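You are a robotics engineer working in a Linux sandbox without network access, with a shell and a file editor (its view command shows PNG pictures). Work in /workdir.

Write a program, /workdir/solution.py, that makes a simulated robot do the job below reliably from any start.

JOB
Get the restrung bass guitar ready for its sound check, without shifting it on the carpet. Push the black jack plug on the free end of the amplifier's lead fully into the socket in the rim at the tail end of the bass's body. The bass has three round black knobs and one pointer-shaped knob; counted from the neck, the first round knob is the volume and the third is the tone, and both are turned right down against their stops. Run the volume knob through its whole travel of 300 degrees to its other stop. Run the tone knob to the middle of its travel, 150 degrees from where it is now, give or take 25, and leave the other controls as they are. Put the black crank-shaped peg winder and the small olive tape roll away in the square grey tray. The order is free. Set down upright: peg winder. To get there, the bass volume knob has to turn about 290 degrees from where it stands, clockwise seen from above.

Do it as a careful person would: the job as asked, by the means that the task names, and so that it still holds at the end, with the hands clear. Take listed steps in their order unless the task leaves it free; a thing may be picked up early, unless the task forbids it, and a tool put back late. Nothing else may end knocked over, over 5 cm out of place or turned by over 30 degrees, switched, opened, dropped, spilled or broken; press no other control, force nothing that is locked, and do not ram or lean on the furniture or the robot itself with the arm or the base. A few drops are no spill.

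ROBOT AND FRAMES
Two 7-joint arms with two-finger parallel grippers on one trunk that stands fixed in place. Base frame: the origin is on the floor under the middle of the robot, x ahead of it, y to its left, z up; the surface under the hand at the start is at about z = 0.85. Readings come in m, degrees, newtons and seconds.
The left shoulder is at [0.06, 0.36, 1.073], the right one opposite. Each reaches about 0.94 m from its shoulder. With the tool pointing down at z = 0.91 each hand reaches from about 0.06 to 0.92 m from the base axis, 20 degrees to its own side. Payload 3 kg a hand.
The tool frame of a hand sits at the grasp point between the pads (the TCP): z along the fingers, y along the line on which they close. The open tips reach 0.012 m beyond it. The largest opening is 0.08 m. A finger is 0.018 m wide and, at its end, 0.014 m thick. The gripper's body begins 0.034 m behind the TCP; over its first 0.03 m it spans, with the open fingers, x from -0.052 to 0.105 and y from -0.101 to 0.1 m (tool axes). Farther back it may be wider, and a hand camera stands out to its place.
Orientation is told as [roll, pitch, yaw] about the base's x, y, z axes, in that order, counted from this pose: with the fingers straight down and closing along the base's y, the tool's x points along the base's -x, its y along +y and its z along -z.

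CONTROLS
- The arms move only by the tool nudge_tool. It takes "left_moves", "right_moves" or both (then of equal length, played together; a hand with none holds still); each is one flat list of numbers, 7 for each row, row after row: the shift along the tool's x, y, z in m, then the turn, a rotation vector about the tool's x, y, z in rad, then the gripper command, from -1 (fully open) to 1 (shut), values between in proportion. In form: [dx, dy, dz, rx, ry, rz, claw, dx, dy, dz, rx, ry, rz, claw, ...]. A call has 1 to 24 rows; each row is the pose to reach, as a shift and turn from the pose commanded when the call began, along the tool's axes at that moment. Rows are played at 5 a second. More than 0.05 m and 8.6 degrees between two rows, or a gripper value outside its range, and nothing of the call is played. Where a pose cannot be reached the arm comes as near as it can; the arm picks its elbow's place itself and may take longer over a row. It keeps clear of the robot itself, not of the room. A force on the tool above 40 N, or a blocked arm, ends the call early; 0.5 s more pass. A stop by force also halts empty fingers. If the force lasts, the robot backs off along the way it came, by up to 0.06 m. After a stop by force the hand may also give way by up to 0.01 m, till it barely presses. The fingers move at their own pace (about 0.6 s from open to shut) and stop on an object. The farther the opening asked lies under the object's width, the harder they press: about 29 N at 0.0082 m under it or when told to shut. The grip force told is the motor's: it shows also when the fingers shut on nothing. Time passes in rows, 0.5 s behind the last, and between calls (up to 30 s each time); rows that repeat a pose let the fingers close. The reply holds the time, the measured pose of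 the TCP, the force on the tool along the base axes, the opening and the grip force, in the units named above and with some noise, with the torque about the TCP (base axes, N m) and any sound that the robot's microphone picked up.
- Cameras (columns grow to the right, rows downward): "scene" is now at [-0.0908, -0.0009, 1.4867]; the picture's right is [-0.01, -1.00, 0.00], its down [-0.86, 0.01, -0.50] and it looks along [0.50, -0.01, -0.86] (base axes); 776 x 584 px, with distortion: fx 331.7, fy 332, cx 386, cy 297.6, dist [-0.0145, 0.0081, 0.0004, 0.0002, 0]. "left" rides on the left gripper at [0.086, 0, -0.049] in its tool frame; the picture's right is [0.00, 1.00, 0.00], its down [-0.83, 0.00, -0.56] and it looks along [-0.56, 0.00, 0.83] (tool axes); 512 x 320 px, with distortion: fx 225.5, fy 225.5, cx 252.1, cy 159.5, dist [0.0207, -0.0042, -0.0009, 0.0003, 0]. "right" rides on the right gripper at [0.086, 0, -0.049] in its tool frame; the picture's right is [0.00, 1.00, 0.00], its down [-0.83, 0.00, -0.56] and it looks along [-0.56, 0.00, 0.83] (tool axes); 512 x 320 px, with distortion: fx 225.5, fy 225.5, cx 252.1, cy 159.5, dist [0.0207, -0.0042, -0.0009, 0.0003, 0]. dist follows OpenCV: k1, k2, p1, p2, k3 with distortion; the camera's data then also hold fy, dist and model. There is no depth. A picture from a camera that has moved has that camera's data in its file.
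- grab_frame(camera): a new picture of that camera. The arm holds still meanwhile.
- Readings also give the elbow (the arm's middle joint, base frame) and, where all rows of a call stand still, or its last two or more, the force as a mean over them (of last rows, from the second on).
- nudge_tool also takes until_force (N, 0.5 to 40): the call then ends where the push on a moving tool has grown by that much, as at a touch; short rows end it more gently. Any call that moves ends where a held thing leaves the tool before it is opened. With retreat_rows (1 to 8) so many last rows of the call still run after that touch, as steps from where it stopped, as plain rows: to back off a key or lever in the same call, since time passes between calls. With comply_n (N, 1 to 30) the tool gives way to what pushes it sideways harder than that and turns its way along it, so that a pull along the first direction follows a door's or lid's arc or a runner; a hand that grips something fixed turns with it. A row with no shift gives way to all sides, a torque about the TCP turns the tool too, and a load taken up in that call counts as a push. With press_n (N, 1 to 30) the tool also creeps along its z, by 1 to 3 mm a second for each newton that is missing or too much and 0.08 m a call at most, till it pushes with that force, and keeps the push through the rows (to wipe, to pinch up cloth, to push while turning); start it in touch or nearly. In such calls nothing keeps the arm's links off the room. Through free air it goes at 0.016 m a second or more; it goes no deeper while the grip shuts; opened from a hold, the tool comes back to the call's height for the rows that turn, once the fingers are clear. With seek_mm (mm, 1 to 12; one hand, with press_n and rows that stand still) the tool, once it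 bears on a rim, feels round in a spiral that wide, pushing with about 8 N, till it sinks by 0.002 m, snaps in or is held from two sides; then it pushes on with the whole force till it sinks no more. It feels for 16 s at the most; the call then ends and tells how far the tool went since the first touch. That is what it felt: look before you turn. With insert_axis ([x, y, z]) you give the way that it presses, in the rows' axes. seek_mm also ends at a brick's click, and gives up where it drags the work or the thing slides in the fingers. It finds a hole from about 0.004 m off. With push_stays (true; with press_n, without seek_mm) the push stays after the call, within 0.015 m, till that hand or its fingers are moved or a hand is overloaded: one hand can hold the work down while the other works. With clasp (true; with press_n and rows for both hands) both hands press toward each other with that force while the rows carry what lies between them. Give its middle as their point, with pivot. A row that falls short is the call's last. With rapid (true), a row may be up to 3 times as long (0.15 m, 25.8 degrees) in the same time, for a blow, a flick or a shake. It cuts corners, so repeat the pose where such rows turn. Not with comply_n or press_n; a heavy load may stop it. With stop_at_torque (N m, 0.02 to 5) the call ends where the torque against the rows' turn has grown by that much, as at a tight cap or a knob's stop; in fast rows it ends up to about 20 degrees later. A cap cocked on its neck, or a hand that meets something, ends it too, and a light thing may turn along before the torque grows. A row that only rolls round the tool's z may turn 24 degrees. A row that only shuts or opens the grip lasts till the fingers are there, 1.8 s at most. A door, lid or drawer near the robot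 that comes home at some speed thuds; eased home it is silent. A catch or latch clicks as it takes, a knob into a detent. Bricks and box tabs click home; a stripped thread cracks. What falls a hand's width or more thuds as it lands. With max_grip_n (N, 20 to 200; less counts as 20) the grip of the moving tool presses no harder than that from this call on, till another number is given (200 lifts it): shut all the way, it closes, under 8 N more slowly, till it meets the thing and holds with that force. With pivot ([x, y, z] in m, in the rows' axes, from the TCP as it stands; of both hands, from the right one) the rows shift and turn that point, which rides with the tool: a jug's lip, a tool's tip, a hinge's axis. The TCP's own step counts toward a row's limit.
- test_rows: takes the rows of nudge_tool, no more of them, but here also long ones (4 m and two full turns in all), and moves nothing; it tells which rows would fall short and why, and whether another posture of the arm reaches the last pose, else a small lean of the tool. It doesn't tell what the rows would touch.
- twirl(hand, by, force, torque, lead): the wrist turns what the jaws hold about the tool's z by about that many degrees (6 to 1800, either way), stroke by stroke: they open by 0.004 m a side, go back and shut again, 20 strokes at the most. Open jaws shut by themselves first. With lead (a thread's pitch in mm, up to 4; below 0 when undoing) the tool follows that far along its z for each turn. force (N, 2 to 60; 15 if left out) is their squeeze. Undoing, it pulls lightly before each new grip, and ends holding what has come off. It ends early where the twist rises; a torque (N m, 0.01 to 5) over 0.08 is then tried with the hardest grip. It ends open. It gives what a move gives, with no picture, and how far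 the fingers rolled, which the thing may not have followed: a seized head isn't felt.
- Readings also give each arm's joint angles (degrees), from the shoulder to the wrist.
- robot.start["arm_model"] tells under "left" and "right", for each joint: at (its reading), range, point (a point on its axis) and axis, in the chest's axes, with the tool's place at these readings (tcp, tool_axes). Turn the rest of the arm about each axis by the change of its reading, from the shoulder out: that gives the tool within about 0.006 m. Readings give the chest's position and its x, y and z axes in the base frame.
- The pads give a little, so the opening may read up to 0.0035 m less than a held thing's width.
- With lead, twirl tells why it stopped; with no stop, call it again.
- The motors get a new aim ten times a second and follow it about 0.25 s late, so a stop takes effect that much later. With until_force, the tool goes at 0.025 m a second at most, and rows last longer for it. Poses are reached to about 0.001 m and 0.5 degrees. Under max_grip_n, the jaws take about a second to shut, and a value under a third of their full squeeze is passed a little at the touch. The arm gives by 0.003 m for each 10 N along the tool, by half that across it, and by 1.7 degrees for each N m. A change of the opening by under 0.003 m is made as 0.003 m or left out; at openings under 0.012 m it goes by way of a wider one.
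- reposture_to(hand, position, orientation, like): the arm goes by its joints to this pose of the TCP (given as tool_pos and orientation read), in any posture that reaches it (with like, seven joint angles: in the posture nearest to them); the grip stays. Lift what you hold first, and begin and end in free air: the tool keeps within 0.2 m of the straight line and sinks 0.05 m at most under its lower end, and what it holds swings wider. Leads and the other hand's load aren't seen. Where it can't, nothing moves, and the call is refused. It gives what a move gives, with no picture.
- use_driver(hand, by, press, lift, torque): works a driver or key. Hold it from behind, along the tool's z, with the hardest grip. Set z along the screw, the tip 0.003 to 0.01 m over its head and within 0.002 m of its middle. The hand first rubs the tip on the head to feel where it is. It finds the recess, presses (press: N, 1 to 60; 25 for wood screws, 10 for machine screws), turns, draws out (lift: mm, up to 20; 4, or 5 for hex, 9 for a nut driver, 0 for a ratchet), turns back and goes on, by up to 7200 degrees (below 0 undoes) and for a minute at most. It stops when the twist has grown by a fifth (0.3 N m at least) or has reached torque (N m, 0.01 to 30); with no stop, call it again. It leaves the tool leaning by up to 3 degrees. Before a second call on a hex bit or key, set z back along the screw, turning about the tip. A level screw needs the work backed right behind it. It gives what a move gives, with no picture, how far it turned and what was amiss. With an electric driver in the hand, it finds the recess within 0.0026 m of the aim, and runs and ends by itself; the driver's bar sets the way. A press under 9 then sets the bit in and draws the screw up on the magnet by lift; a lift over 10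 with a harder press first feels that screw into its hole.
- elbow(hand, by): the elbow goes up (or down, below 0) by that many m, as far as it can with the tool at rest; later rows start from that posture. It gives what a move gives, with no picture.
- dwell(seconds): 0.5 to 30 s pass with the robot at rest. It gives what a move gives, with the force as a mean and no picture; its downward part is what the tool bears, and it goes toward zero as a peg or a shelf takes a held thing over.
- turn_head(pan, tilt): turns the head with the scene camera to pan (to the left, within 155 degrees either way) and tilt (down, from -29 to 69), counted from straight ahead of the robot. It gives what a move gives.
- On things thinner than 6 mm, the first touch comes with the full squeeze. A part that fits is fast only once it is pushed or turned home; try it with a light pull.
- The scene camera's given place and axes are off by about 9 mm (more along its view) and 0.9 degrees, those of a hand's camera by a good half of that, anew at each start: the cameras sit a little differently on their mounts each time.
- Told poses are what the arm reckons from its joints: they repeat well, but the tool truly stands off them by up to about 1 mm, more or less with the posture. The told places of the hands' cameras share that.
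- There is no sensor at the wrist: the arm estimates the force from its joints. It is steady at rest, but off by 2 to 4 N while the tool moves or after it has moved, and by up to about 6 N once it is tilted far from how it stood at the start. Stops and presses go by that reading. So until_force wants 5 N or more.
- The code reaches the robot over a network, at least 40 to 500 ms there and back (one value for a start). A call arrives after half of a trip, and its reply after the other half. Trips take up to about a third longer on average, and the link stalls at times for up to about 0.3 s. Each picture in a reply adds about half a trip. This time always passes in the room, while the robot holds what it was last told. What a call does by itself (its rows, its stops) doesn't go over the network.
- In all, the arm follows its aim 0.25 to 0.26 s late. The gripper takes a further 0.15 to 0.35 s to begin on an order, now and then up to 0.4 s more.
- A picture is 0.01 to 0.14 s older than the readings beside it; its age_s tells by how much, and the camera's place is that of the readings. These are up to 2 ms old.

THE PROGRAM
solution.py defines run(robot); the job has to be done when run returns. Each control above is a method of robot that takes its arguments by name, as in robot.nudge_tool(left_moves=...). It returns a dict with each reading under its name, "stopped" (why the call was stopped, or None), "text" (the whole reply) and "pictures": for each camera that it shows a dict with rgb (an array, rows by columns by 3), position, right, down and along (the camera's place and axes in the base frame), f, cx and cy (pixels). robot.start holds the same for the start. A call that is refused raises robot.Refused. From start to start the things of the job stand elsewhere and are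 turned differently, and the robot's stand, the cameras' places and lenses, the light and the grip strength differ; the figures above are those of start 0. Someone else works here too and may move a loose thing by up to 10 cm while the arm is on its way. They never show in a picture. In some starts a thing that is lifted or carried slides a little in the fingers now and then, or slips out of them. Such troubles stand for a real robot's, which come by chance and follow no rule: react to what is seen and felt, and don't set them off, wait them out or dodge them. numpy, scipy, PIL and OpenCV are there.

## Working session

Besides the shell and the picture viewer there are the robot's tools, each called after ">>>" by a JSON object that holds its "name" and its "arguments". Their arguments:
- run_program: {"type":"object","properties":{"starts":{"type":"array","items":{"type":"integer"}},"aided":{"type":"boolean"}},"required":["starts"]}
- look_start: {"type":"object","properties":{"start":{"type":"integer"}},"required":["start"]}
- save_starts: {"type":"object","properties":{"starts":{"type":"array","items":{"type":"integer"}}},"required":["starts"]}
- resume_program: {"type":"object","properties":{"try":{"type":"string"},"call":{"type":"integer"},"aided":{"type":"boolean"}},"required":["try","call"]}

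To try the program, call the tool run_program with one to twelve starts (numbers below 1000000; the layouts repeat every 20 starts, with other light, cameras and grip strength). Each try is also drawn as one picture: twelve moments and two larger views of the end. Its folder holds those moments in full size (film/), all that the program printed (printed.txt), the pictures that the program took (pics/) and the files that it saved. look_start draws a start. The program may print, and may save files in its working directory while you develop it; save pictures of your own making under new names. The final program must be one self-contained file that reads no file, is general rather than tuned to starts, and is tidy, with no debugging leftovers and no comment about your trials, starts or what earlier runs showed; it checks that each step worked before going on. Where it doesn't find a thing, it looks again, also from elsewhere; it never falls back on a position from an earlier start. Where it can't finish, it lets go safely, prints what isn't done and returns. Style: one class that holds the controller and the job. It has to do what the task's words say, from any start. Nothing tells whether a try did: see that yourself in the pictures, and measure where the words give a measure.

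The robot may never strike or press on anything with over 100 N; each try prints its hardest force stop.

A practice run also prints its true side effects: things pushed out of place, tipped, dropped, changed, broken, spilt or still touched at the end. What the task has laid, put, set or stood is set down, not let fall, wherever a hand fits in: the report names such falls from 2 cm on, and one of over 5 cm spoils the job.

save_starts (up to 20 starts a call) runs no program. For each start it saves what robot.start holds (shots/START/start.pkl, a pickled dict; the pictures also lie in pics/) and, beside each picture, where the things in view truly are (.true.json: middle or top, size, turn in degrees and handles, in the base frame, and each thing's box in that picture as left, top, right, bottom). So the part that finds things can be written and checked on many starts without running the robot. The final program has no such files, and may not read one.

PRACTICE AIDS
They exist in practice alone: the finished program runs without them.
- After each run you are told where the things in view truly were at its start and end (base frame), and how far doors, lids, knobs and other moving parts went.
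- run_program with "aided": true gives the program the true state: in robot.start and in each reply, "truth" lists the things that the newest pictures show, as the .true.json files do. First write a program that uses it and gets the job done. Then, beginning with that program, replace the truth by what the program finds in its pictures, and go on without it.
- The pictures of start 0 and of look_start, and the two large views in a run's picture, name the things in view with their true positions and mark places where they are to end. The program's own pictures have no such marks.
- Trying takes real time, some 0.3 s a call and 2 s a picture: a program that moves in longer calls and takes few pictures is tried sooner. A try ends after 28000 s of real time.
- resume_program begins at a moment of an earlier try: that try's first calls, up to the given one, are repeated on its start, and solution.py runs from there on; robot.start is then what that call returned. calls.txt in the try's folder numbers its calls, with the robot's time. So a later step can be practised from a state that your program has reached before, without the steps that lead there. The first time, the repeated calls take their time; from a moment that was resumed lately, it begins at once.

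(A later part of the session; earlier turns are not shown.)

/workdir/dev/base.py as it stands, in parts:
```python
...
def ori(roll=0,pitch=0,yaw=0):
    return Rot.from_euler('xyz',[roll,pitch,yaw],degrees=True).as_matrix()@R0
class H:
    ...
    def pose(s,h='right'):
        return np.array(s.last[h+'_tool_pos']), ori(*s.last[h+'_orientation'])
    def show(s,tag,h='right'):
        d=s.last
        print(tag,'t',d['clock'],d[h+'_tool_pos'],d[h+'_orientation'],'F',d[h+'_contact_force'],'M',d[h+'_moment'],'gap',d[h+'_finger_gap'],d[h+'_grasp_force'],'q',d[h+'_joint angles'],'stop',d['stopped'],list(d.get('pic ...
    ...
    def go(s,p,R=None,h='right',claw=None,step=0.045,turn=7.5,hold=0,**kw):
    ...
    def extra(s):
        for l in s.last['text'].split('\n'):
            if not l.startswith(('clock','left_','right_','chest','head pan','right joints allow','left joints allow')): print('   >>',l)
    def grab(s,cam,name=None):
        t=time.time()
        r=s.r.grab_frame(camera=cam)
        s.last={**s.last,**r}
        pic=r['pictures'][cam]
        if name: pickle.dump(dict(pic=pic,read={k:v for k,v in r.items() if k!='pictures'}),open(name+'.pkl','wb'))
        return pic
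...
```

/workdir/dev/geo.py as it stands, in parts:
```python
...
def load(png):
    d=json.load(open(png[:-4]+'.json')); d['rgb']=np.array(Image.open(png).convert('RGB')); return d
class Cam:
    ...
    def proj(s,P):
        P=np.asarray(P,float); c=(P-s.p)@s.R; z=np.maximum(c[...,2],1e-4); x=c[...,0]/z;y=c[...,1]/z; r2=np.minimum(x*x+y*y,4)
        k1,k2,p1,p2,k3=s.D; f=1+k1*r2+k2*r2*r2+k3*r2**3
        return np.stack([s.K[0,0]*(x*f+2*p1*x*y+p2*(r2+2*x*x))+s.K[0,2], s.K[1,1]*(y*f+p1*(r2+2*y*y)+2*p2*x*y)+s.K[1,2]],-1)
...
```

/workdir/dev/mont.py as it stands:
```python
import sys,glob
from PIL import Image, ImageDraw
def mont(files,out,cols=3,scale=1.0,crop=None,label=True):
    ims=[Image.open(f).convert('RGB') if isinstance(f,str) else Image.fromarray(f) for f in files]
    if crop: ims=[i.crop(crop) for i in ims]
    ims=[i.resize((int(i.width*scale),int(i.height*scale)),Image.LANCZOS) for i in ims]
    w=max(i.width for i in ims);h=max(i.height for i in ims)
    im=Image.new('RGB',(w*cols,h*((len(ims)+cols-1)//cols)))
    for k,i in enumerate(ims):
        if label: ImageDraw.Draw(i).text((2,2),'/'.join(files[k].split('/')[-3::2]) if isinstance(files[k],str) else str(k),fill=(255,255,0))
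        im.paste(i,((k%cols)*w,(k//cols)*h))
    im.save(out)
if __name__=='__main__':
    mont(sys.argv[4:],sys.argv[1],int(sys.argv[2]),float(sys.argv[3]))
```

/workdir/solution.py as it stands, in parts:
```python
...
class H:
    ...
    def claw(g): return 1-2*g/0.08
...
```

View /tmp/a.png

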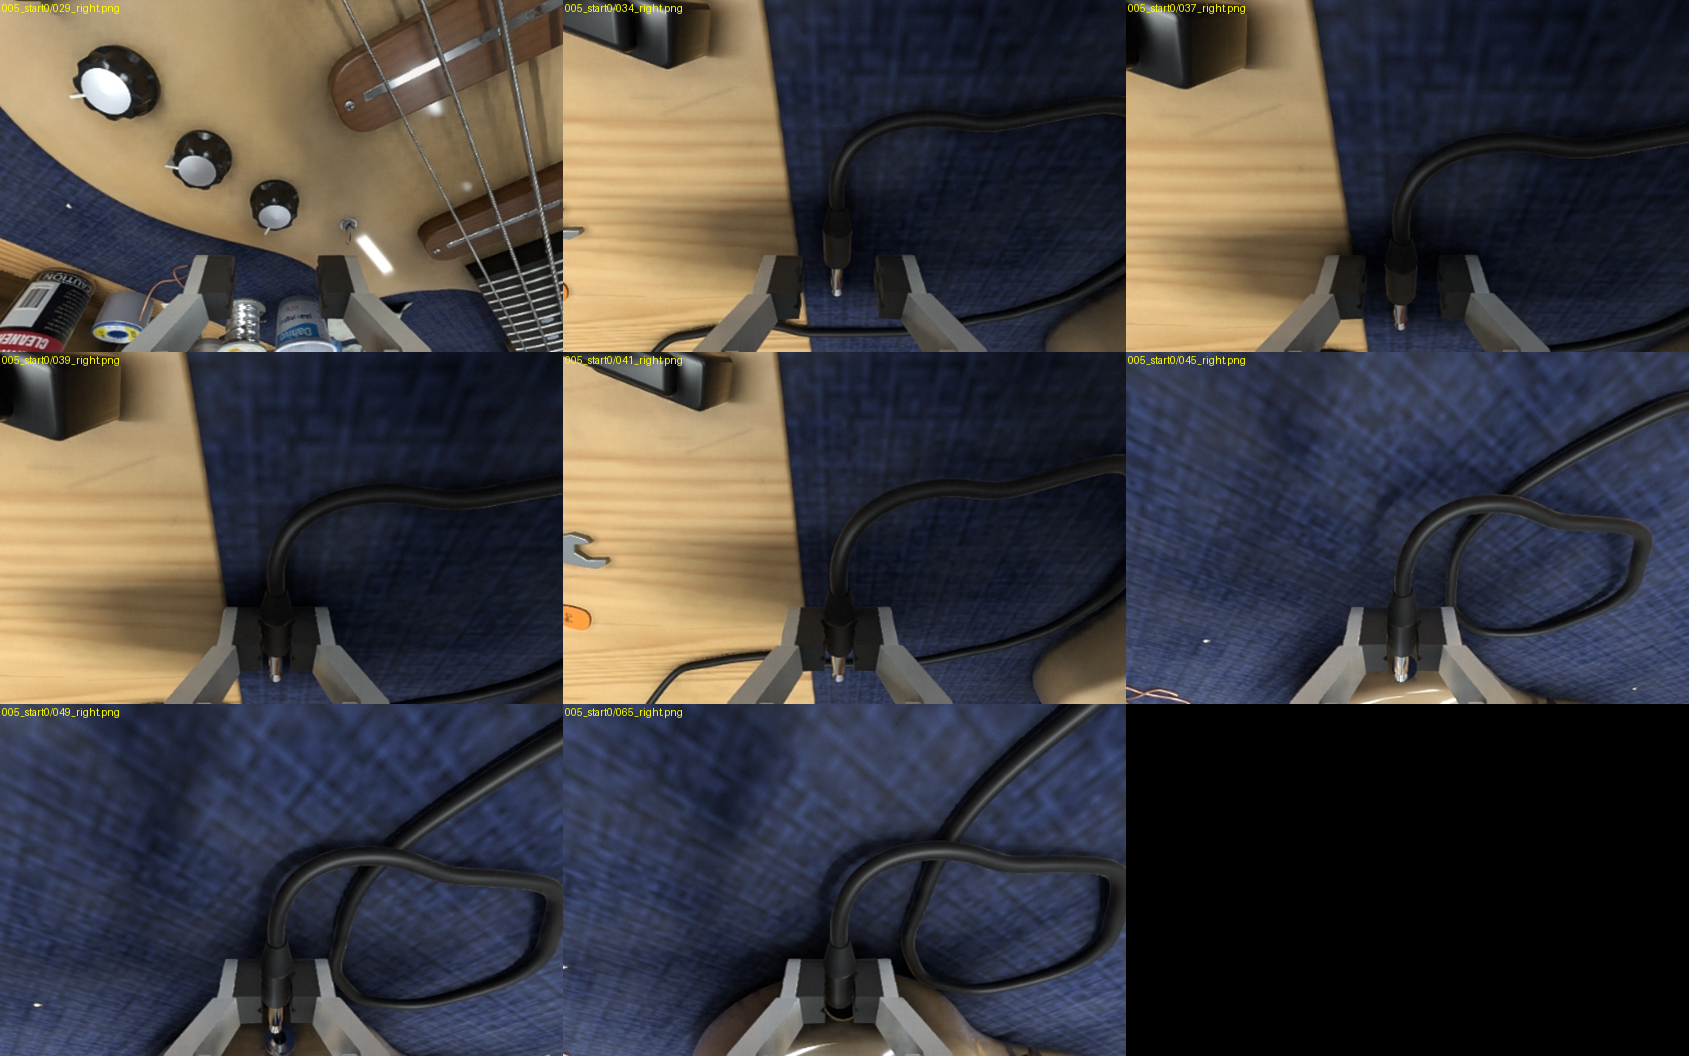

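View /tmp/b.png

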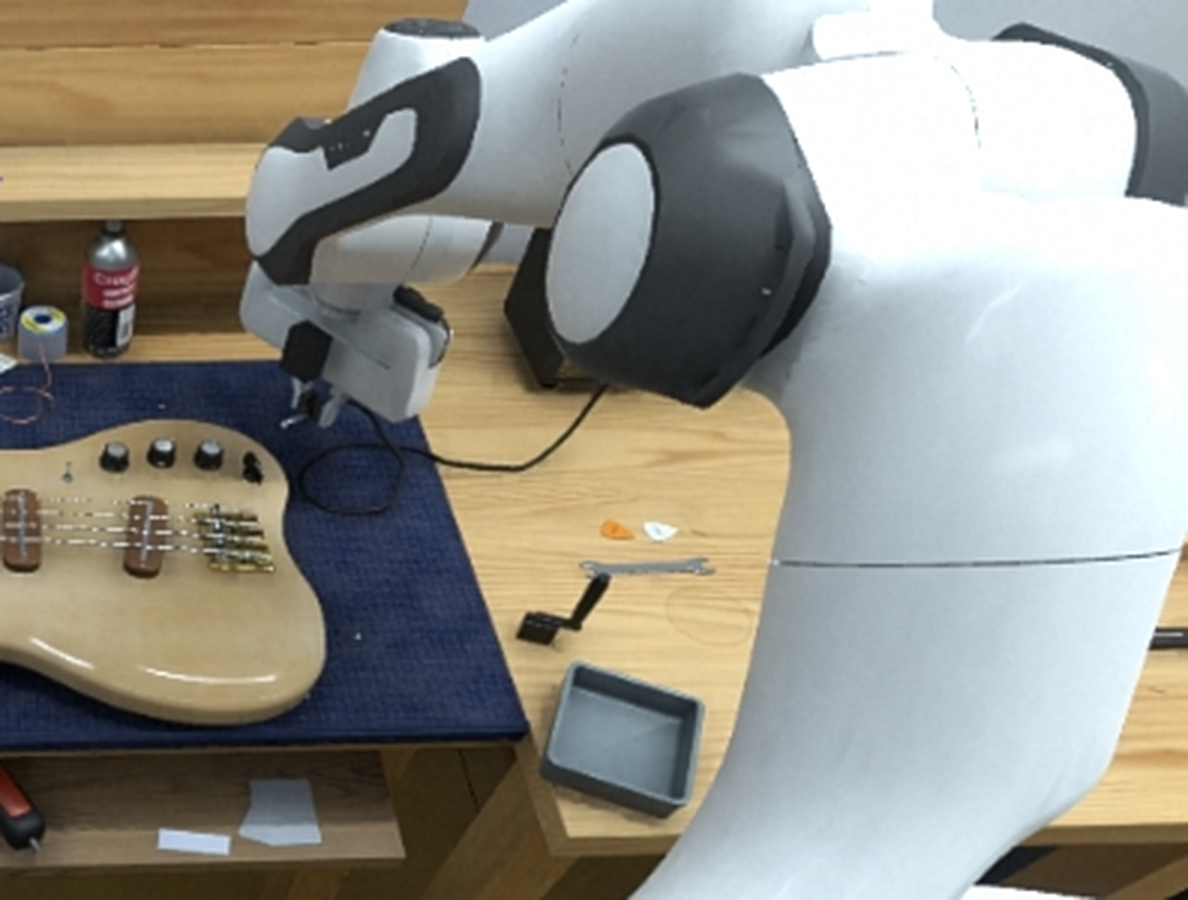

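```bash
cd /workdir; tail -3 runs/005_start0/calls.txt; cat dev/base.py > solution.py; cat >> solution.py <<'EOF'
def run(robot):
    h=H(robot); h.claw['right']=1
    S=np.array([0.7194,-0.242,0.868]); Rs=ori(0,-3.3,127.4); front=np.array([-0.0122,0.0006,0.0075])
    def rep(tag):
        h.extra(); print(tag,h.last['clock'],'depth',((h.pose()[0]+Rs@front-S)@Rs).round(4),'F',(np.array(h.last['right_contact_force'])@Rs).round(1),[ (t['name'],t['centre']) for t in h.last.get('truth',[]) if 'plug' in t['name'] or 'tone' in t['name']])
    for k in range(6):
        h.last=robot.nudge_tool(right_moves=[-0.0005,0,0,0,0,0,1]+[-0.001,0,0,0,0,0,1]*3); h.extra(); h.grab('right'); rep(k)
        if abs((np.array(h.last['right_contact_force'])@Rs)[0])>27: break
    h.last=robot.nudge_tool(right_moves=[0,0,0,0,0,0,0.3]*3); rep('open')
    h.go(h.pose()[0]+[0.005,-0.007,0.05],claw=0.3); h.grab('right')
    h.go([0.70,-0.24,0.95],ori(0,0,60),claw=-1); h.grab('right','side')
    h.go([0.69,-0.235,0.94],ori(0,0,37),claw=-1); h.grab('right','side2')
    h.go([0.76,-0.19,0.94],ori(0,0,37),claw=-1); h.grab('right','side3')
EOF
```

```text
49 94.9 s nudge_tool
50 96.6 s nudge_tool
51 97.0 s grab_frame
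```

>>> {"name": "resume_program", "arguments": {"try": "runs/005_start0", "call": 51, "aided": true}}

```text
start 0: the program ran to its end; ended at 123 s after 21 calls; force stops 0; side effects: none; picture: runs/006_start0/film.png
truly, at the start (base frame, m): black jack plug middle [0.583, -0.4, 0.856], turned -90.0 degrees; bass guitar middle [0.566, 0.244, 0.911], turned 38.0 degrees; bass volume knob middle [0.675, -0.101, 0.904], turned to 0.0 degrees (shut 0.0, open 300.0); bass tone knob middle [0.684, -0.187, 0.898], turned to 0.0 degrees (shut 0.0, open 300.0); peg winder middle [0.498, -0.457, 0.887], turned -111.0 degrees; grey tray top [0.38, -0.478, 0.854], turned -26.0 degrees; olive masking tape roll middle [0.561, -0.729, 0.859], turned 15.0 degrees; grey tray middle [0.38, -0.478, 0.862], turned -26.0 degrees
truly, at the end (base frame, m): black jack plug middle [0.73, -0.256, 0.868], turned 39.0 degrees; bass guitar middle [0.565, 0.245, 0.911], turned 38.0 degrees; bass volume knob middle [0.674, -0.101, 0.904], turned to 299.7 degrees (shut 0.0, open 300.0); bass tone knob middle [0.684, -0.186, 0.898], turned to 0.0 degrees (shut 0.0, open 300.0); peg winder middle [0.498, -0.457, 0.887], turned -111.0 degrees; grey tray top [0.38, -0.478, 0.854], turned -26.0 degrees; bass boost knob middle [0.684, -0.144, 0.901], turned to 20.0 degrees (shut 0.0, open 300.0); filter pointer knob middle [0.668, -0.225, 0.894], turned to 135.0 degrees (shut 0.0, open 150.0); contact cleaner can middle [0.929, -0.114, 0.907], turned -70.0 degrees; copper desoldering braid middle [0.843, -0.029, 0.853]; instrument lead middle [0.718, -0.406, 0.887]; desoldering wick spool middle [0.924, -0.046, 0.867], turned 40.0 degrees; solder spool middle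 [0.836, 0.058, 0.874], turned -10.0 degrees; purple guitar pick middle [0.943, 0.008, 1.007], turned -90.0 degrees; yoghurt cup middle [0.961, 0.006, 0.877], turned 70.0 degrees; empty string packet middle [0.925, 0.03, 0.85], its own corners [[0.946, 0.08, 0.85], [0.88, 0.0, 0.85], [0.905, -0.021, 0.85], [0.971, 0.059, 0.85]], 100% lying open
truly, parts that move: bass volume knob turns from 0 (shut) to 300 (open) degrees: 0 at the start, 0 to 299.7 on the way, 299.7 at the end; bass tone knob turns from 0 (shut) to 300 (open) degrees: 0 at the start, 0 to 0 on the way, 0 at the end; bass boost knob turns from 0 (shut) to 300 (open) degrees: 20 at the start, 20 to 20 on the way, 20 at the end; filter pointer knob turns from 0 (shut) to 150 (open) degrees: 135 at the start, 135 to 135 on the way, 135 at the end; preamp switch turns from -22 (shut) to 22 (open) degrees: 22 at the start, 22 to 22 on the way, 22 at the end
   >> taken
0 99.0 depth [ 0.0029  0.0012 -0.001 ] F [10.4  0.3 -1.3] [('black jack plug', [0.731, -0.258, 0.868]), ('bass tone knob', [0.684, -0.187, 0.898])]
   >> taken
1 101.3 depth [ 0.0027  0.0013 -0.001 ] F [13.3 -0.8 -1.1] [('black jack plug', [0.731, -0.258, 0.868]), ('bass tone knob', [0.684, -0.187, 0.898])]
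   >> taken
2 103.6 depth [ 0.0026  0.0012 -0.0009] F [13.1 -0.8 -1.1] [('black jack plug', [0.731, -0.258, 0.868]), ('bass tone knob', [0.684, -0.187, 0.898])]
   >> taken
3 105.9 depth [ 0.0021  0.0009 -0.0007] F [14.3 -0.3 -1.1] [('black jack plug', [0.731, -0.257, 0.868]), ('bass tone knob', [0.684, -0.187, 0.898])]
   >> taken
4 108.2 depth [ 0.0018  0.001  -0.0007] F [16.1 -2.3 -0.7] [('black jack plug', [0.73, -0.257, 0.868]), ('bass tone knob', [0.684, -0.187, 0.898])]
   >> heard: snap
   >> taken
5 110.5 depth [ 0.001   0.0011 -0.0012] F [17.1 -2.3  0.3] [('black jack plug', [0.73, -0.256, 0.868]), ('bass tone knob', [0.684, -0.187, 0.898])]
open 113.4 depth [ 0.001   0.001  -0.0012] F [ 1.4 -1.4  0.8] [('black jack plug', [0.73, -0.256, 0.868]), ('bass tone knob', [0.684, -0.186, 0.898])]
```

```bash
cd /workdir; P=runs/006_start0/pics; python3 dev/mont.py /tmp/a.png 2 1.5 $(ls $P/*_right.png | tail -n 4)
```

```text
(no output)
```

View /tmp/a.png

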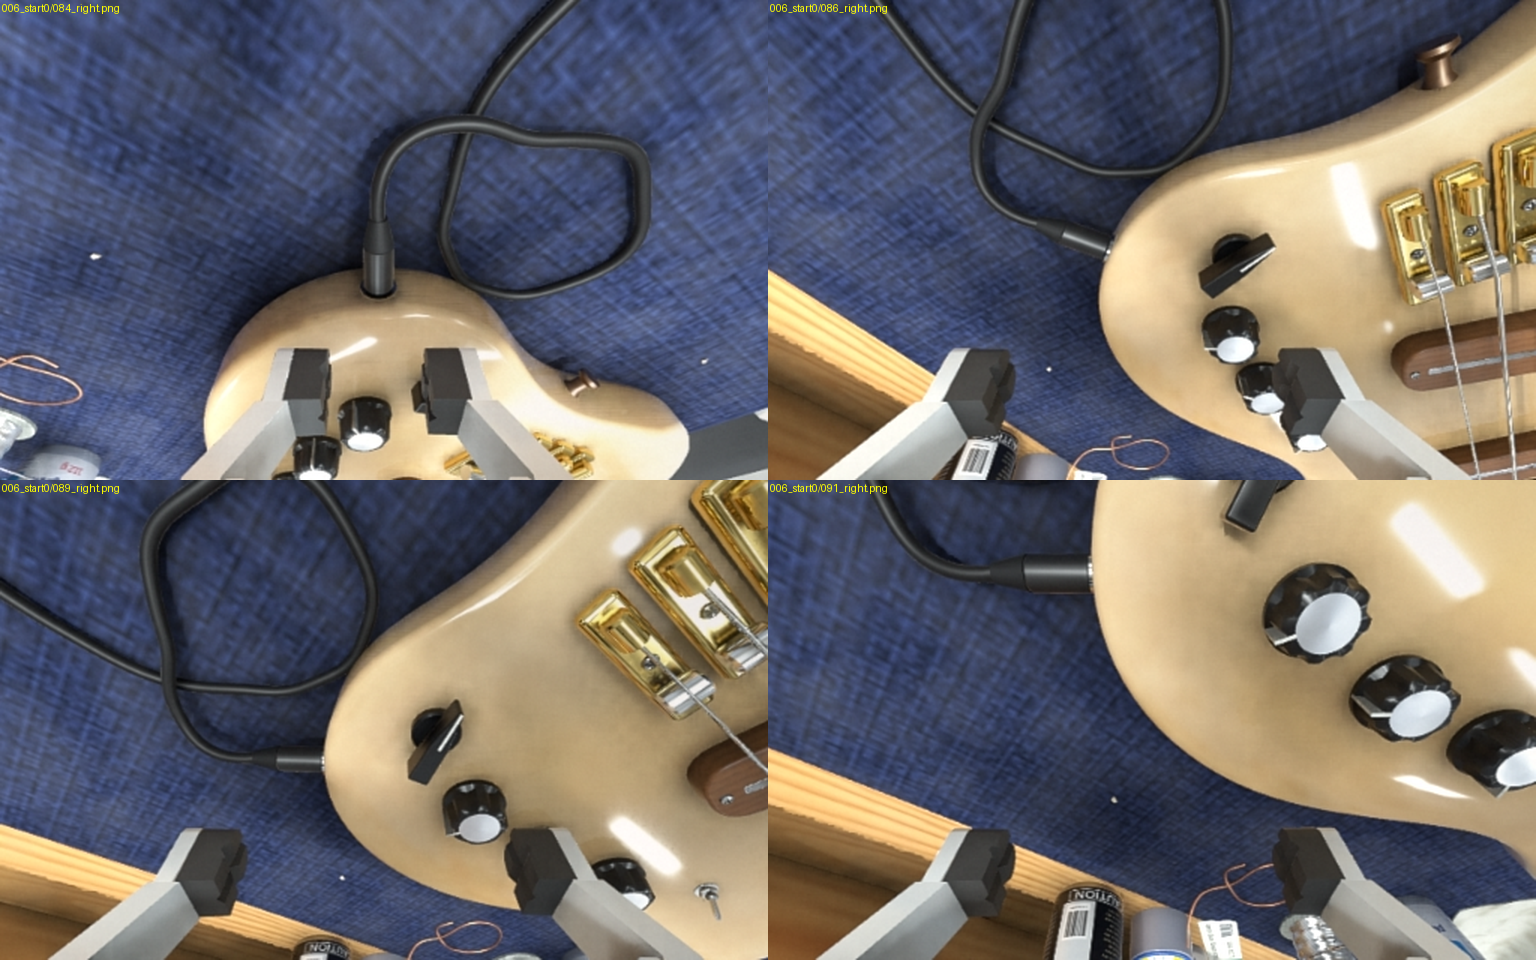

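```bash
cd /workdir; cat dev/base.py > solution.py; cat >> solution.py <<'EOF'
def run(robot):
    h=H(robot)
    h.go([0.45,0.25,1.25],ori(0,0,0),h='left')
    r=robot.test_rows(right_moves=[-0.2,0,0.2,0,0,0,-1]); print(r['text'], {k:v for k,v in r.items() if k not in('text','truth')})
    r=robot.test_rows(right_moves=[-0.2,0,0.2,0,0,0,-1,-0.6,0,0.4,0,0,0,-1]); print(r['text'], r['stopped'])
    r=robot.test_rows(right_moves=[0.05,0.03,0.41,0,0,0,-1]); print(r['text'], r['stopped'])
    h.last=robot.turn_head(pan=-8,tilt=30)
    for k,R in enumerate([ori(0,0,0),ori(0,0,90),ori(0,0,170),ori(0,45,90),ori(0,-45,90)]):
        h.go([0.36,-0.10,1.25],R); h.show('v'); h.grab('scene','s%d'%k)
    h.go([0.55,-0.4,1.15],ori(0,0,90))
    h.last=robot.turn_head(pan=-8,tilt=50)
    h.go([0.50,-0.11,0.95],ori(0,0,0),h='left',claw=1); h.show('l','left'); h.grab('left','l0')
    h.go([0.50,-0.11,0.89],ori(0,0,0),h='left',until_force=6); h.show('l','left')
    h.last=robot.nudge_tool(left_moves=[0,0,0,0,0,0,1]*12,press_n=20,push_stays=True); h.extra(); h.show('l','left')
    h.go([0.735,-0.262,0.93],ori(0,-3,127)); h.show('r'); h.show('l','left'); h.grab('scene'); h.grab('right')
    h.go([0.60,-0.40,0.93],ori(0,0,0)); h.show('r'); h.show('l','left'); h.grab('scene')
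EOF
```

```text
(no output)
```

>>> {"name": "run_program", "arguments": {"starts": [0], "aided": true}}

```text
start 0: the program ran to its end; ended at 49 s after 26 calls; force stops 0; side effects: bass is still touched; picture: runs/007_start0/film.png
truly, at the start (base frame, m): black jack plug middle [0.583, -0.4, 0.856], turned -90.0 degrees; bass guitar middle [0.566, 0.244, 0.911], turned 38.0 degrees; bass volume knob middle [0.675, -0.101, 0.904], turned to 0.0 degrees (shut 0.0, open 300.0); bass tone knob middle [0.684, -0.187, 0.898], turned to 0.0 degrees (shut 0.0, open 300.0); peg winder middle [0.498, -0.457, 0.887], turned -111.0 degrees; grey tray top [0.38, -0.478, 0.854], turned -26.0 degrees; olive masking tape roll middle [0.561, -0.729, 0.859], turned 15.0 degrees; grey tray middle [0.38, -0.478, 0.862], turned -26.0 degrees
truly, at the end (base frame, m): black jack plug middle [0.583, -0.4, 0.856], turned -90.0 degrees; bass guitar middle [0.567, 0.244, 0.911], turned 38.0 degrees; bass volume knob middle [0.675, -0.102, 0.904], turned to 0.0 degrees (shut 0.0, open 300.0); bass tone knob middle [0.684, -0.188, 0.898], turned to 0.0 degrees (shut 0.0, open 300.0); peg winder middle [0.498, -0.457, 0.887], turned -111.0 degrees; grey tray top [0.38, -0.478, 0.854], turned -26.0 degrees; olive masking tape roll middle [0.561, -0.729, 0.859], turned 15.0 degrees; instrument lead middle [0.654, -0.419, 0.886]; orange guitar pick middle [0.628, -0.565, 0.851], turned -121.0 degrees; bass boost knob middle [0.685, -0.145, 0.901], turned to 20.0 degrees (shut 0.0, open 300.0); filter pointer knob middle [0.668, -0.226, 0.894], turned to 135.0 degrees (shut 0.0, open 150.0); pot nut spanner middle [0.58, -0.575, 0.851], turned -88.0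 degrees; cordless screwdriver middle [0.431, 0.013, 0.746], turned 29.0 degrees; white guitar pick middle [0.628, -0.605, 0.851], turned -85.0 degrees; white plastic strip middle [0.378, -0.164, 0.73], turned -90.0 degrees; plastic template middle [0.408, -0.24, 0.731], turned -90.0 degrees
truly, parts that move: bass volume knob turns from 0 (shut) to 300 (open) degrees: 0 at the start, 0 to 0 on the way, 0 at the end; bass tone knob turns from 0 (shut) to 300 (open) degrees: 0 at the start, 0 to 0 on the way, 0 at the end; filter pointer knob turns from 0 (shut) to 150 (open) degrees: 135 at the start, 135 to 135 on the way, 135 at the end; amplifier volume knob turns from 0 (shut) to 300 (open) degrees: 0 at the start, 0 to 0 on the way, 0 at the end; bass boost knob turns from 0 (shut) to 300 (open) degrees: 20 at the start, 20 to 20 on the way, 20 at the end
 hand would fall short: row 1 (row 1: joint 2, 4 at its end (1 is at the shoulder); short by 0.012 m and 0.0 degrees; another posture of the arm reaches the last pose) None
v t 8.2 [0.3602, -0.1006, 1.25] [0.0, 0.0, 0.0] F [2.0, 0.8, -0.7] M [-0.11, 0.17, -0.01] gap 0.0799 0.1 q [3.7, -33.1, 26.7, 120.4, 14.2, 89.8, 26.6] stop None []
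v t 12.2 [0.3606, -0.0999, 1.25] [0.2, 0.1, 90.0] F [1.8, 0.3, 0.8] M [-0.11, 0.2, -0.08] gap 0.0799 0.0 q [24.0, -29.2, 12.6, 120.5, 6.1, 88.2, -55.3] stop None []
v t 15.9 [0.3593, -0.0997, 1.2502] [0.0, 0.1, 170.3] F [0.7, 0.5, 0.0] M [-0.03, -0.07, 0.02] gap 0.0799 0.2 q [38.5, -28.5, 1.9, 120.8, 0.8, 87.7, -130.2] stop None []
v t 20.8 [0.3603, -0.0994, 1.2499] [-0.2, 45.0, 89.4] F [1.4, 0.6, -0.6] M [-0.15, 0.06, -0.16] gap 0.0799 0.1 q [27.6, -7.7, 26.1, 102.3, -25.6, 119.9, -42.9] stop None []
v t 24.9 [0.3599, -0.0999, 1.2502] [-0.3, -45.0, 90.5] F [1.3, -0.5, -0.7] M [0.16, 0.17, 0.15] gap 0.0799 0.1 q [35.6, -43.7, -7.2, 142.5, 38.3, 61.9, -73.8] stop None []
l t 33.0 [0.5, -0.1097, 0.9498] [-0.1, 0.2, -0.1] F [1.1, 1.0, 0.2] M [-0.12, 0.19, -0.11] gap 0.0 22.7 q [36.6, 24.2, 11.3, 104.2, -5.6, 52.2, 50.3] stop None []
   >> stopped in row 2 (left hand): the force on the tool changed by as much as was asked; the commanded pose now lies on the row's line, as far along as the tool got
l t 36.6 [0.4999, -0.1097, 0.9097] [-0.1, 0.1, -0.1] F [0.2, -0.7, 1.3] M [0.2, 0.09, -0.03] gap 0.0 22.8 q [36.9, 27.6, 10.9, 105.5, -6.5, 47.5, 50.9] stop stopped in row 2 (left hand): the force on the tool changed by as much as was asked; the commanded pose now lies on the row's line, as far along as the tool got []
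l t 39.9 [0.5, -0.1098, 0.9094] [0.2, -0.3, -0.1] F [-5.2, 4.8, 19.8] M [0.5, 0.18, 0.03] gap 0.0 22.4 q [37.3, 27.7, 10.6, 105.4, -7.1, 47.6, 51.4] stop None []
r t 42.4 [0.7347, -0.2616, 0.9308] [0.2, -3.0, 127.1] F [0.6, -0.4, -0.1] M [-0.13, 0.08, -0.11] gap 0.0799 0.1 q [18.0, 33.2, -12.4, 92.6, 11.0, 57.0, -125.7] stop None []
l t 42.4 [0.5, -0.1098, 0.9094] [0.2, -0.3, -0.1] F [-5.6, 4.5, 20.8] M [0.48, 0.2, 0.03] gap 0.0 22.2 q [37.3, 27.7, 10.6, 105.4, -7.1, 47.5, 51.4] stop None []
r t 48.1 [0.5999, -0.3996, 0.9289] [0.1, -0.3, -0.1] F [0.2, -0.5, -0.3] M [0.02, 0.16, -0.14] gap 0.0799 0.0 q [36.3, 13.6, -40.8, 128.2, 13.5, 42.0, -13.7] stop None []
l t 48.1 [0.5002, -0.1099, 0.9094] [0.2, -0.3, 0.0] F [-4.3, 4.8, 19.7] M [0.46, 0.18, 0.06] gap 0.0 23.4 q [37.3, 27.7, 10.6, 105.4, -7.1, 47.5, 51.4] stop None []
```

```bash
cd /workdir; head -c 3000 runs/007_start0/printed.txt; P=runs/007_start0/pics; python3 dev/mont.py /tmp/a.png 3 0.8 $(ls $P/*_scene.png | tail -n +2) $(ls $P/*_left.png | tail -n 1) $(ls $P/*_right.png | tail -n 1)
```

```text
every row is in reach {'stopped': None, 'every row is in reach': '', 'pictures': {}}
right hand would fall short: row 2 (row 2: the arm is stretched; short by 0.11 m and 0.0 degrees; no clear posture reaches the last pose from here) None
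right hand would fall short: row 1 (row 1: joint 2, 4 at its end (1 is at the shoulder); short by 0.012 m and 0.0 degrees; another posture of the arm reaches the last pose) None
v t 8.2 [0.3602, -0.1006, 1.25] [0.0, 0.0, 0.0] F [2.0, 0.8, -0.7] M [-0.11, 0.17, -0.01] gap 0.0799 0.1 q [3.7, -33.1, 26.7, 120.4, 14.2, 89.8, 26.6] stop None []
v t 12.2 [0.3606, -0.0999, 1.25] [0.2, 0.1, 90.0] F [1.8, 0.3, 0.8] M [-0.11, 0.2, -0.08] gap 0.0799 0.0 q [24.0, -29.2, 12.6, 120.5, 6.1, 88.2, -55.3] stop None []
v t 15.9 [0.3593, -0.0997, 1.2502] [0.0, 0.1, 170.3] F [0.7, 0.5, 0.0] M [-0.03, -0.07, 0.02] gap 0.0799 0.2 q [38.5, -28.5, 1.9, 120.8, 0.8, 87.7, -130.2] stop None []
v t 20.8 [0.3603, -0.0994, 1.2499] [-0.2, 45.0, 89.4] F [1.4, 0.6, -0.6] M [-0.15, 0.06, -0.16] gap 0.0799 0.1 q [27.6, -7.7, 26.1, 102.3, -25.6, 119.9, -42.9] stop None []
v t 24.9 [0.3599, -0.0999, 1.2502] [-0.3, -45.0, 90.5] F [1.3, -0.5, -0.7] M [0.16, 0.17, 0.15] gap 0.0799 0.1 q [35.6, -43.7, -7.2, 142.5, 38.3, 61.9, -73.8] stop None []
l t 33.0 [0.5, -0.1097, 0.9498] [-0.1, 0.2, -0.1] F [1.1, 1.0, 0.2] M [-0.12, 0.19, -0.11] gap 0.0 22.7 q [36.6, 24.2, 11.3, 104.2, -5.6, 52.2, 50.3] stop None []
   >> stopped in row 2 (left hand): the force on the tool changed by as much as was asked; the commanded pose now lies on the row's line, as far along as the tool got
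l t 36.6 [0.4999, -0.1097, 0.9097] [-0.1, 0.1, -0.1] F [0.2, -0.7, 1.3] M [0.2, 0.09, -0.03] gap 0.0 22.8 q [36.9, 27.6, 10.9, 105.5, -6.5, 47.5, 50.9] stop stopped in row 2 (left hand): the force on the tool changed by as much as was asked; the commanded pose now lies on the row's line, as far along as the tool got []
l t 39.9 [0.5, -0.1098, 0.9094] [0.2, -0.3, -0.1] F [-5.2, 4.8, 19.8] M [0.5, 0.18, 0.03] gap 0.0 22.4 q [37.3, 27.7, 10.6, 105.4, -7.1, 47.6, 51.4] stop None []
r t 42.4 [0.7347, -0.2616, 0.9308] [0.2, -3.0, 127.1] F [0.6, -0.4, -0.1] M [-0.13, 0.08, -0.11] gap 0.0799 0.1 q [18.0, 33.2, -12.4, 92.6, 11.0, 57.0, -125.7] stop None []
l t 42.4 [0.5, -0.1098, 0.9094] [0.2, -0.3, -0.1] F [-5.6, 4.5, 20.8] M [0.48, 0.2, 0.03] gap 0.0 22.2 q [37.3, 27.7, 10.6, 105.4, -7.1, 47.5, 51.4] stop None []
r t 48.1 [0.5999, -0.3996, 0.9289] [0.1, -0.3, -0.1] F [0.2, -0.5, -0.3] M [0.02, 0.16, -0.14] gap 0.0799 0.0 q [36.3, 13.6, -40.8, 128.2, 13.5, 42.0, -13.7] stop None []
l t 48.1 [0.5002, -0.1099, 0.9094] [0.2, -0.3, 0.0] F [-4.3, 4.8, 19.7] M [0.46, 0.18, 0.06] gap 0.0 23.4 q [37.3, 27.7, 10.6, 105.4, -7.1, 47.5, 51.4] stop None []
```

View /tmp/a.png

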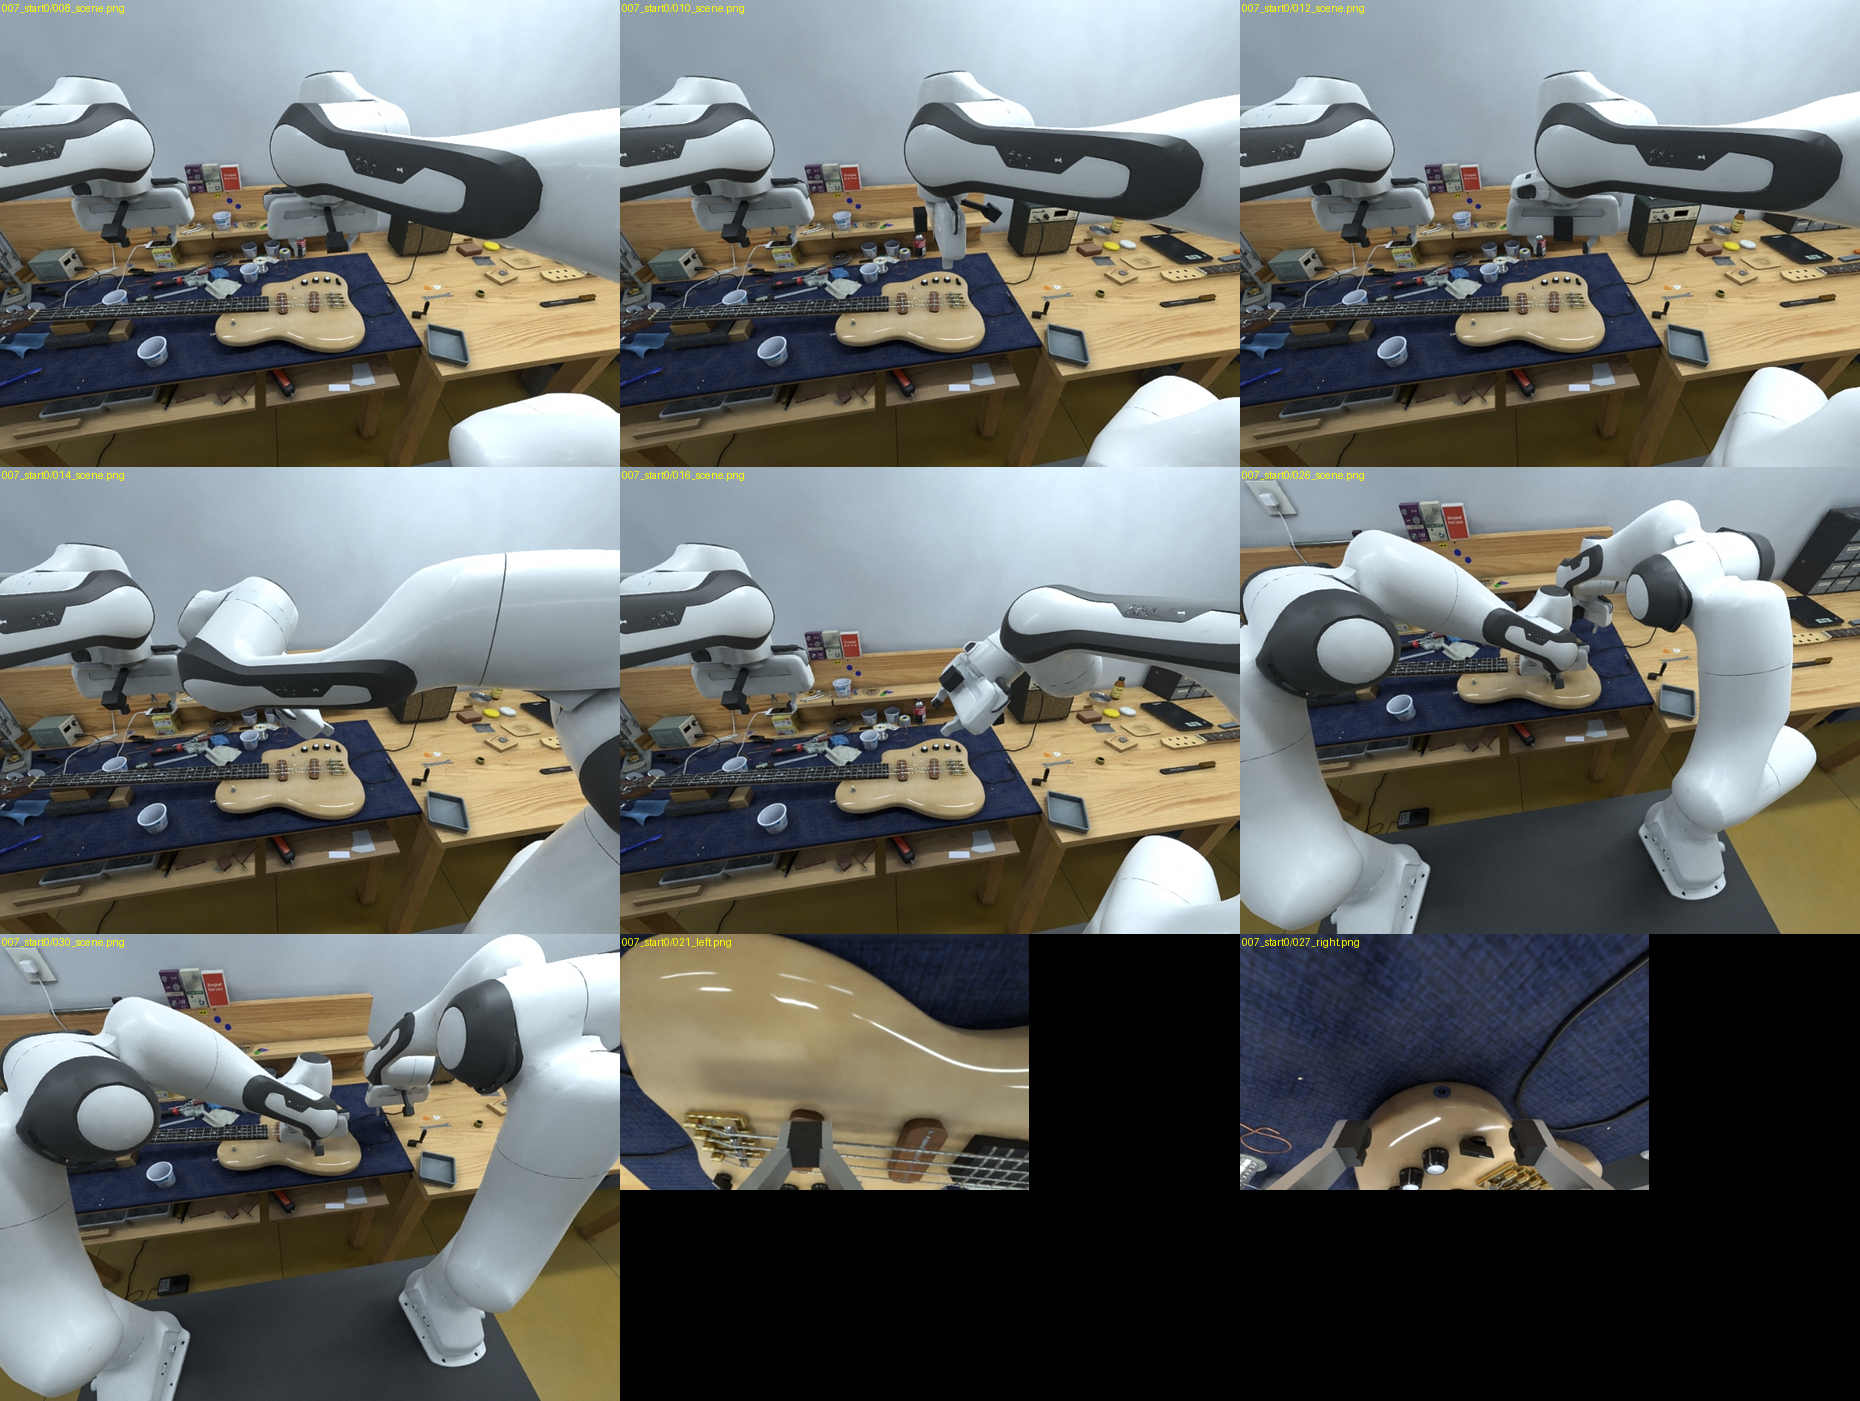

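```bash
cd /workdir; python3 -c "
import sys; sys.path.insert(0,'dev')
from geo import *
from base import ori
out=[]
for k in (0,1,2,4):
    d=pickle.load(open(f'runs/007_start0/s{k}.pkl','rb')); c=Cam(d['pic']); p=np.array(d['read']['right_tool_pos']); R=ori(*d['read']['right_orientation'])
    u,v=c.proj(p-R[:,2]*0.06).astype(int); K=5
    im=cv2.resize(np.ascontiguousarray(c.rgb[v-60:v+60,u-90:u+90]),None,fx=K,fy=K,interpolation=cv2.INTER_CUBIC)
    for b,col in [((-.03,.03,-.102,.102,-.10,-.034),(255,0,0)),((-.053,-.02,-.018,.018,-.10,-.034),(0,255,0)),((0.065,.106,-.018,.018,-.08,-.034),(0,0,255)),((-.009,.009,.04,.054,-.01,.012),(255,255,0)),((-.009,.009,-.054,-.04,-.01,.012),(255,255,0))]:
        P=np.array([[b[i],b[2+j],b[4+l]] for i in (0,1) for j in (0,1) for l in (0,1)]); q=((c.proj(p+P@R.T)-[u-90,v-60]+.5)*K).astype(int)
        for i in range(8):
            for j in (1,2,4):
                if not i&j: cv2.line(im,tuple(map(int,q[i])),tuple(map(int,q[i|j])),col,1)
    out.append(im)
Image.fromarray(np.vstack([np.hstack(out[:2]),np.hstack(out[2:])])).save('/tmp/a.png')
"
cat dev/base.py > solution.py; cat >> solution.py <<'EOF'
def run(robot):
    h=H(robot); import json
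    def claw(g): return 1-2*g/0.08
    T={}
    def note(tr):
        for t in tr:
            if 'centre' in t: T[t['name']]=t
    note(robot.start['truth'])
    def shot(name,p,R,**kw):
        h.go(p,R,**kw); h.grab('right',name); note(h.last['truth'])
    h.go([0.42,0.3,1.28],ori(0,0,0),h='left')
    shot('s0',[0.40,-0.64,1.17],ori(0,10,0))
    shot('s1',[0.55,-0.50,1.17],ori(0,10,-70))
    shot('s2',[0.52,-0.20,1.15],ori(0,10,0))
    shot('s3',[0.55,-0.45,1.15],ori(0,15,90))
    tone=np.array(T['bass tone knob']['centre']); o=tone-[0.684,-0.187,0.898]
    shot('k0',o+[0.68,-0.14,0.97],ori(0,0,10))
    shot('k1',o+[0.68,-0.15,0.97],ori(0,0,95))
    shot('j0',o+[0.715,-0.27,0.93],ori(0,-5,140))
    shot('j1',o+[0.73,-0.285,0.905],ori(0,-15,120))
    h.go(o+[0.70,-0.3,0.99],ori(0,0,100))
    shot('p0',o+[0.58,-0.36,0.99],ori(0,10,80))
    shot('p1',o+[0.60,-0.40,0.96],ori(0,0,0))
    w=T['peg winder']; c=np.array(w['centre']); yaw=(w['yaw']+90)%180-90
    shot('w0',[c[0],c[1],0.99],ori(0,0,0))
    shot('w1',[c[0],c[1],0.96],ori(0,0,(w['yaw']+150)%180-60))
    c=np.array(T['olive masking tape roll']['centre'])
    shot('t0',[c[0]-0.02,c[1],0.96],ori(0,0,-20))
    c=np.array(T['grey tray']['centre'])
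    shot('g0',[c[0]+0.02,c[1],0.98],ori(0,0,10))
    json.dump(T,open('truth.json','w'))
EOF
```

```text
Traceback (most recent call last):
  File "<string>", line 7, in <module>
    d=pickle.load(open(f'runs/007_start0/s{k}.pkl','rb')); c=Cam(d['pic']); p=np.array(d['read']['right_tool_pos']); R=ori(*d['read']['right_orientation'])
                                                                                       ~~~~~~~~~^^^^^^^^^^^^^^^^^^
KeyError: 'right_tool_pos'
```

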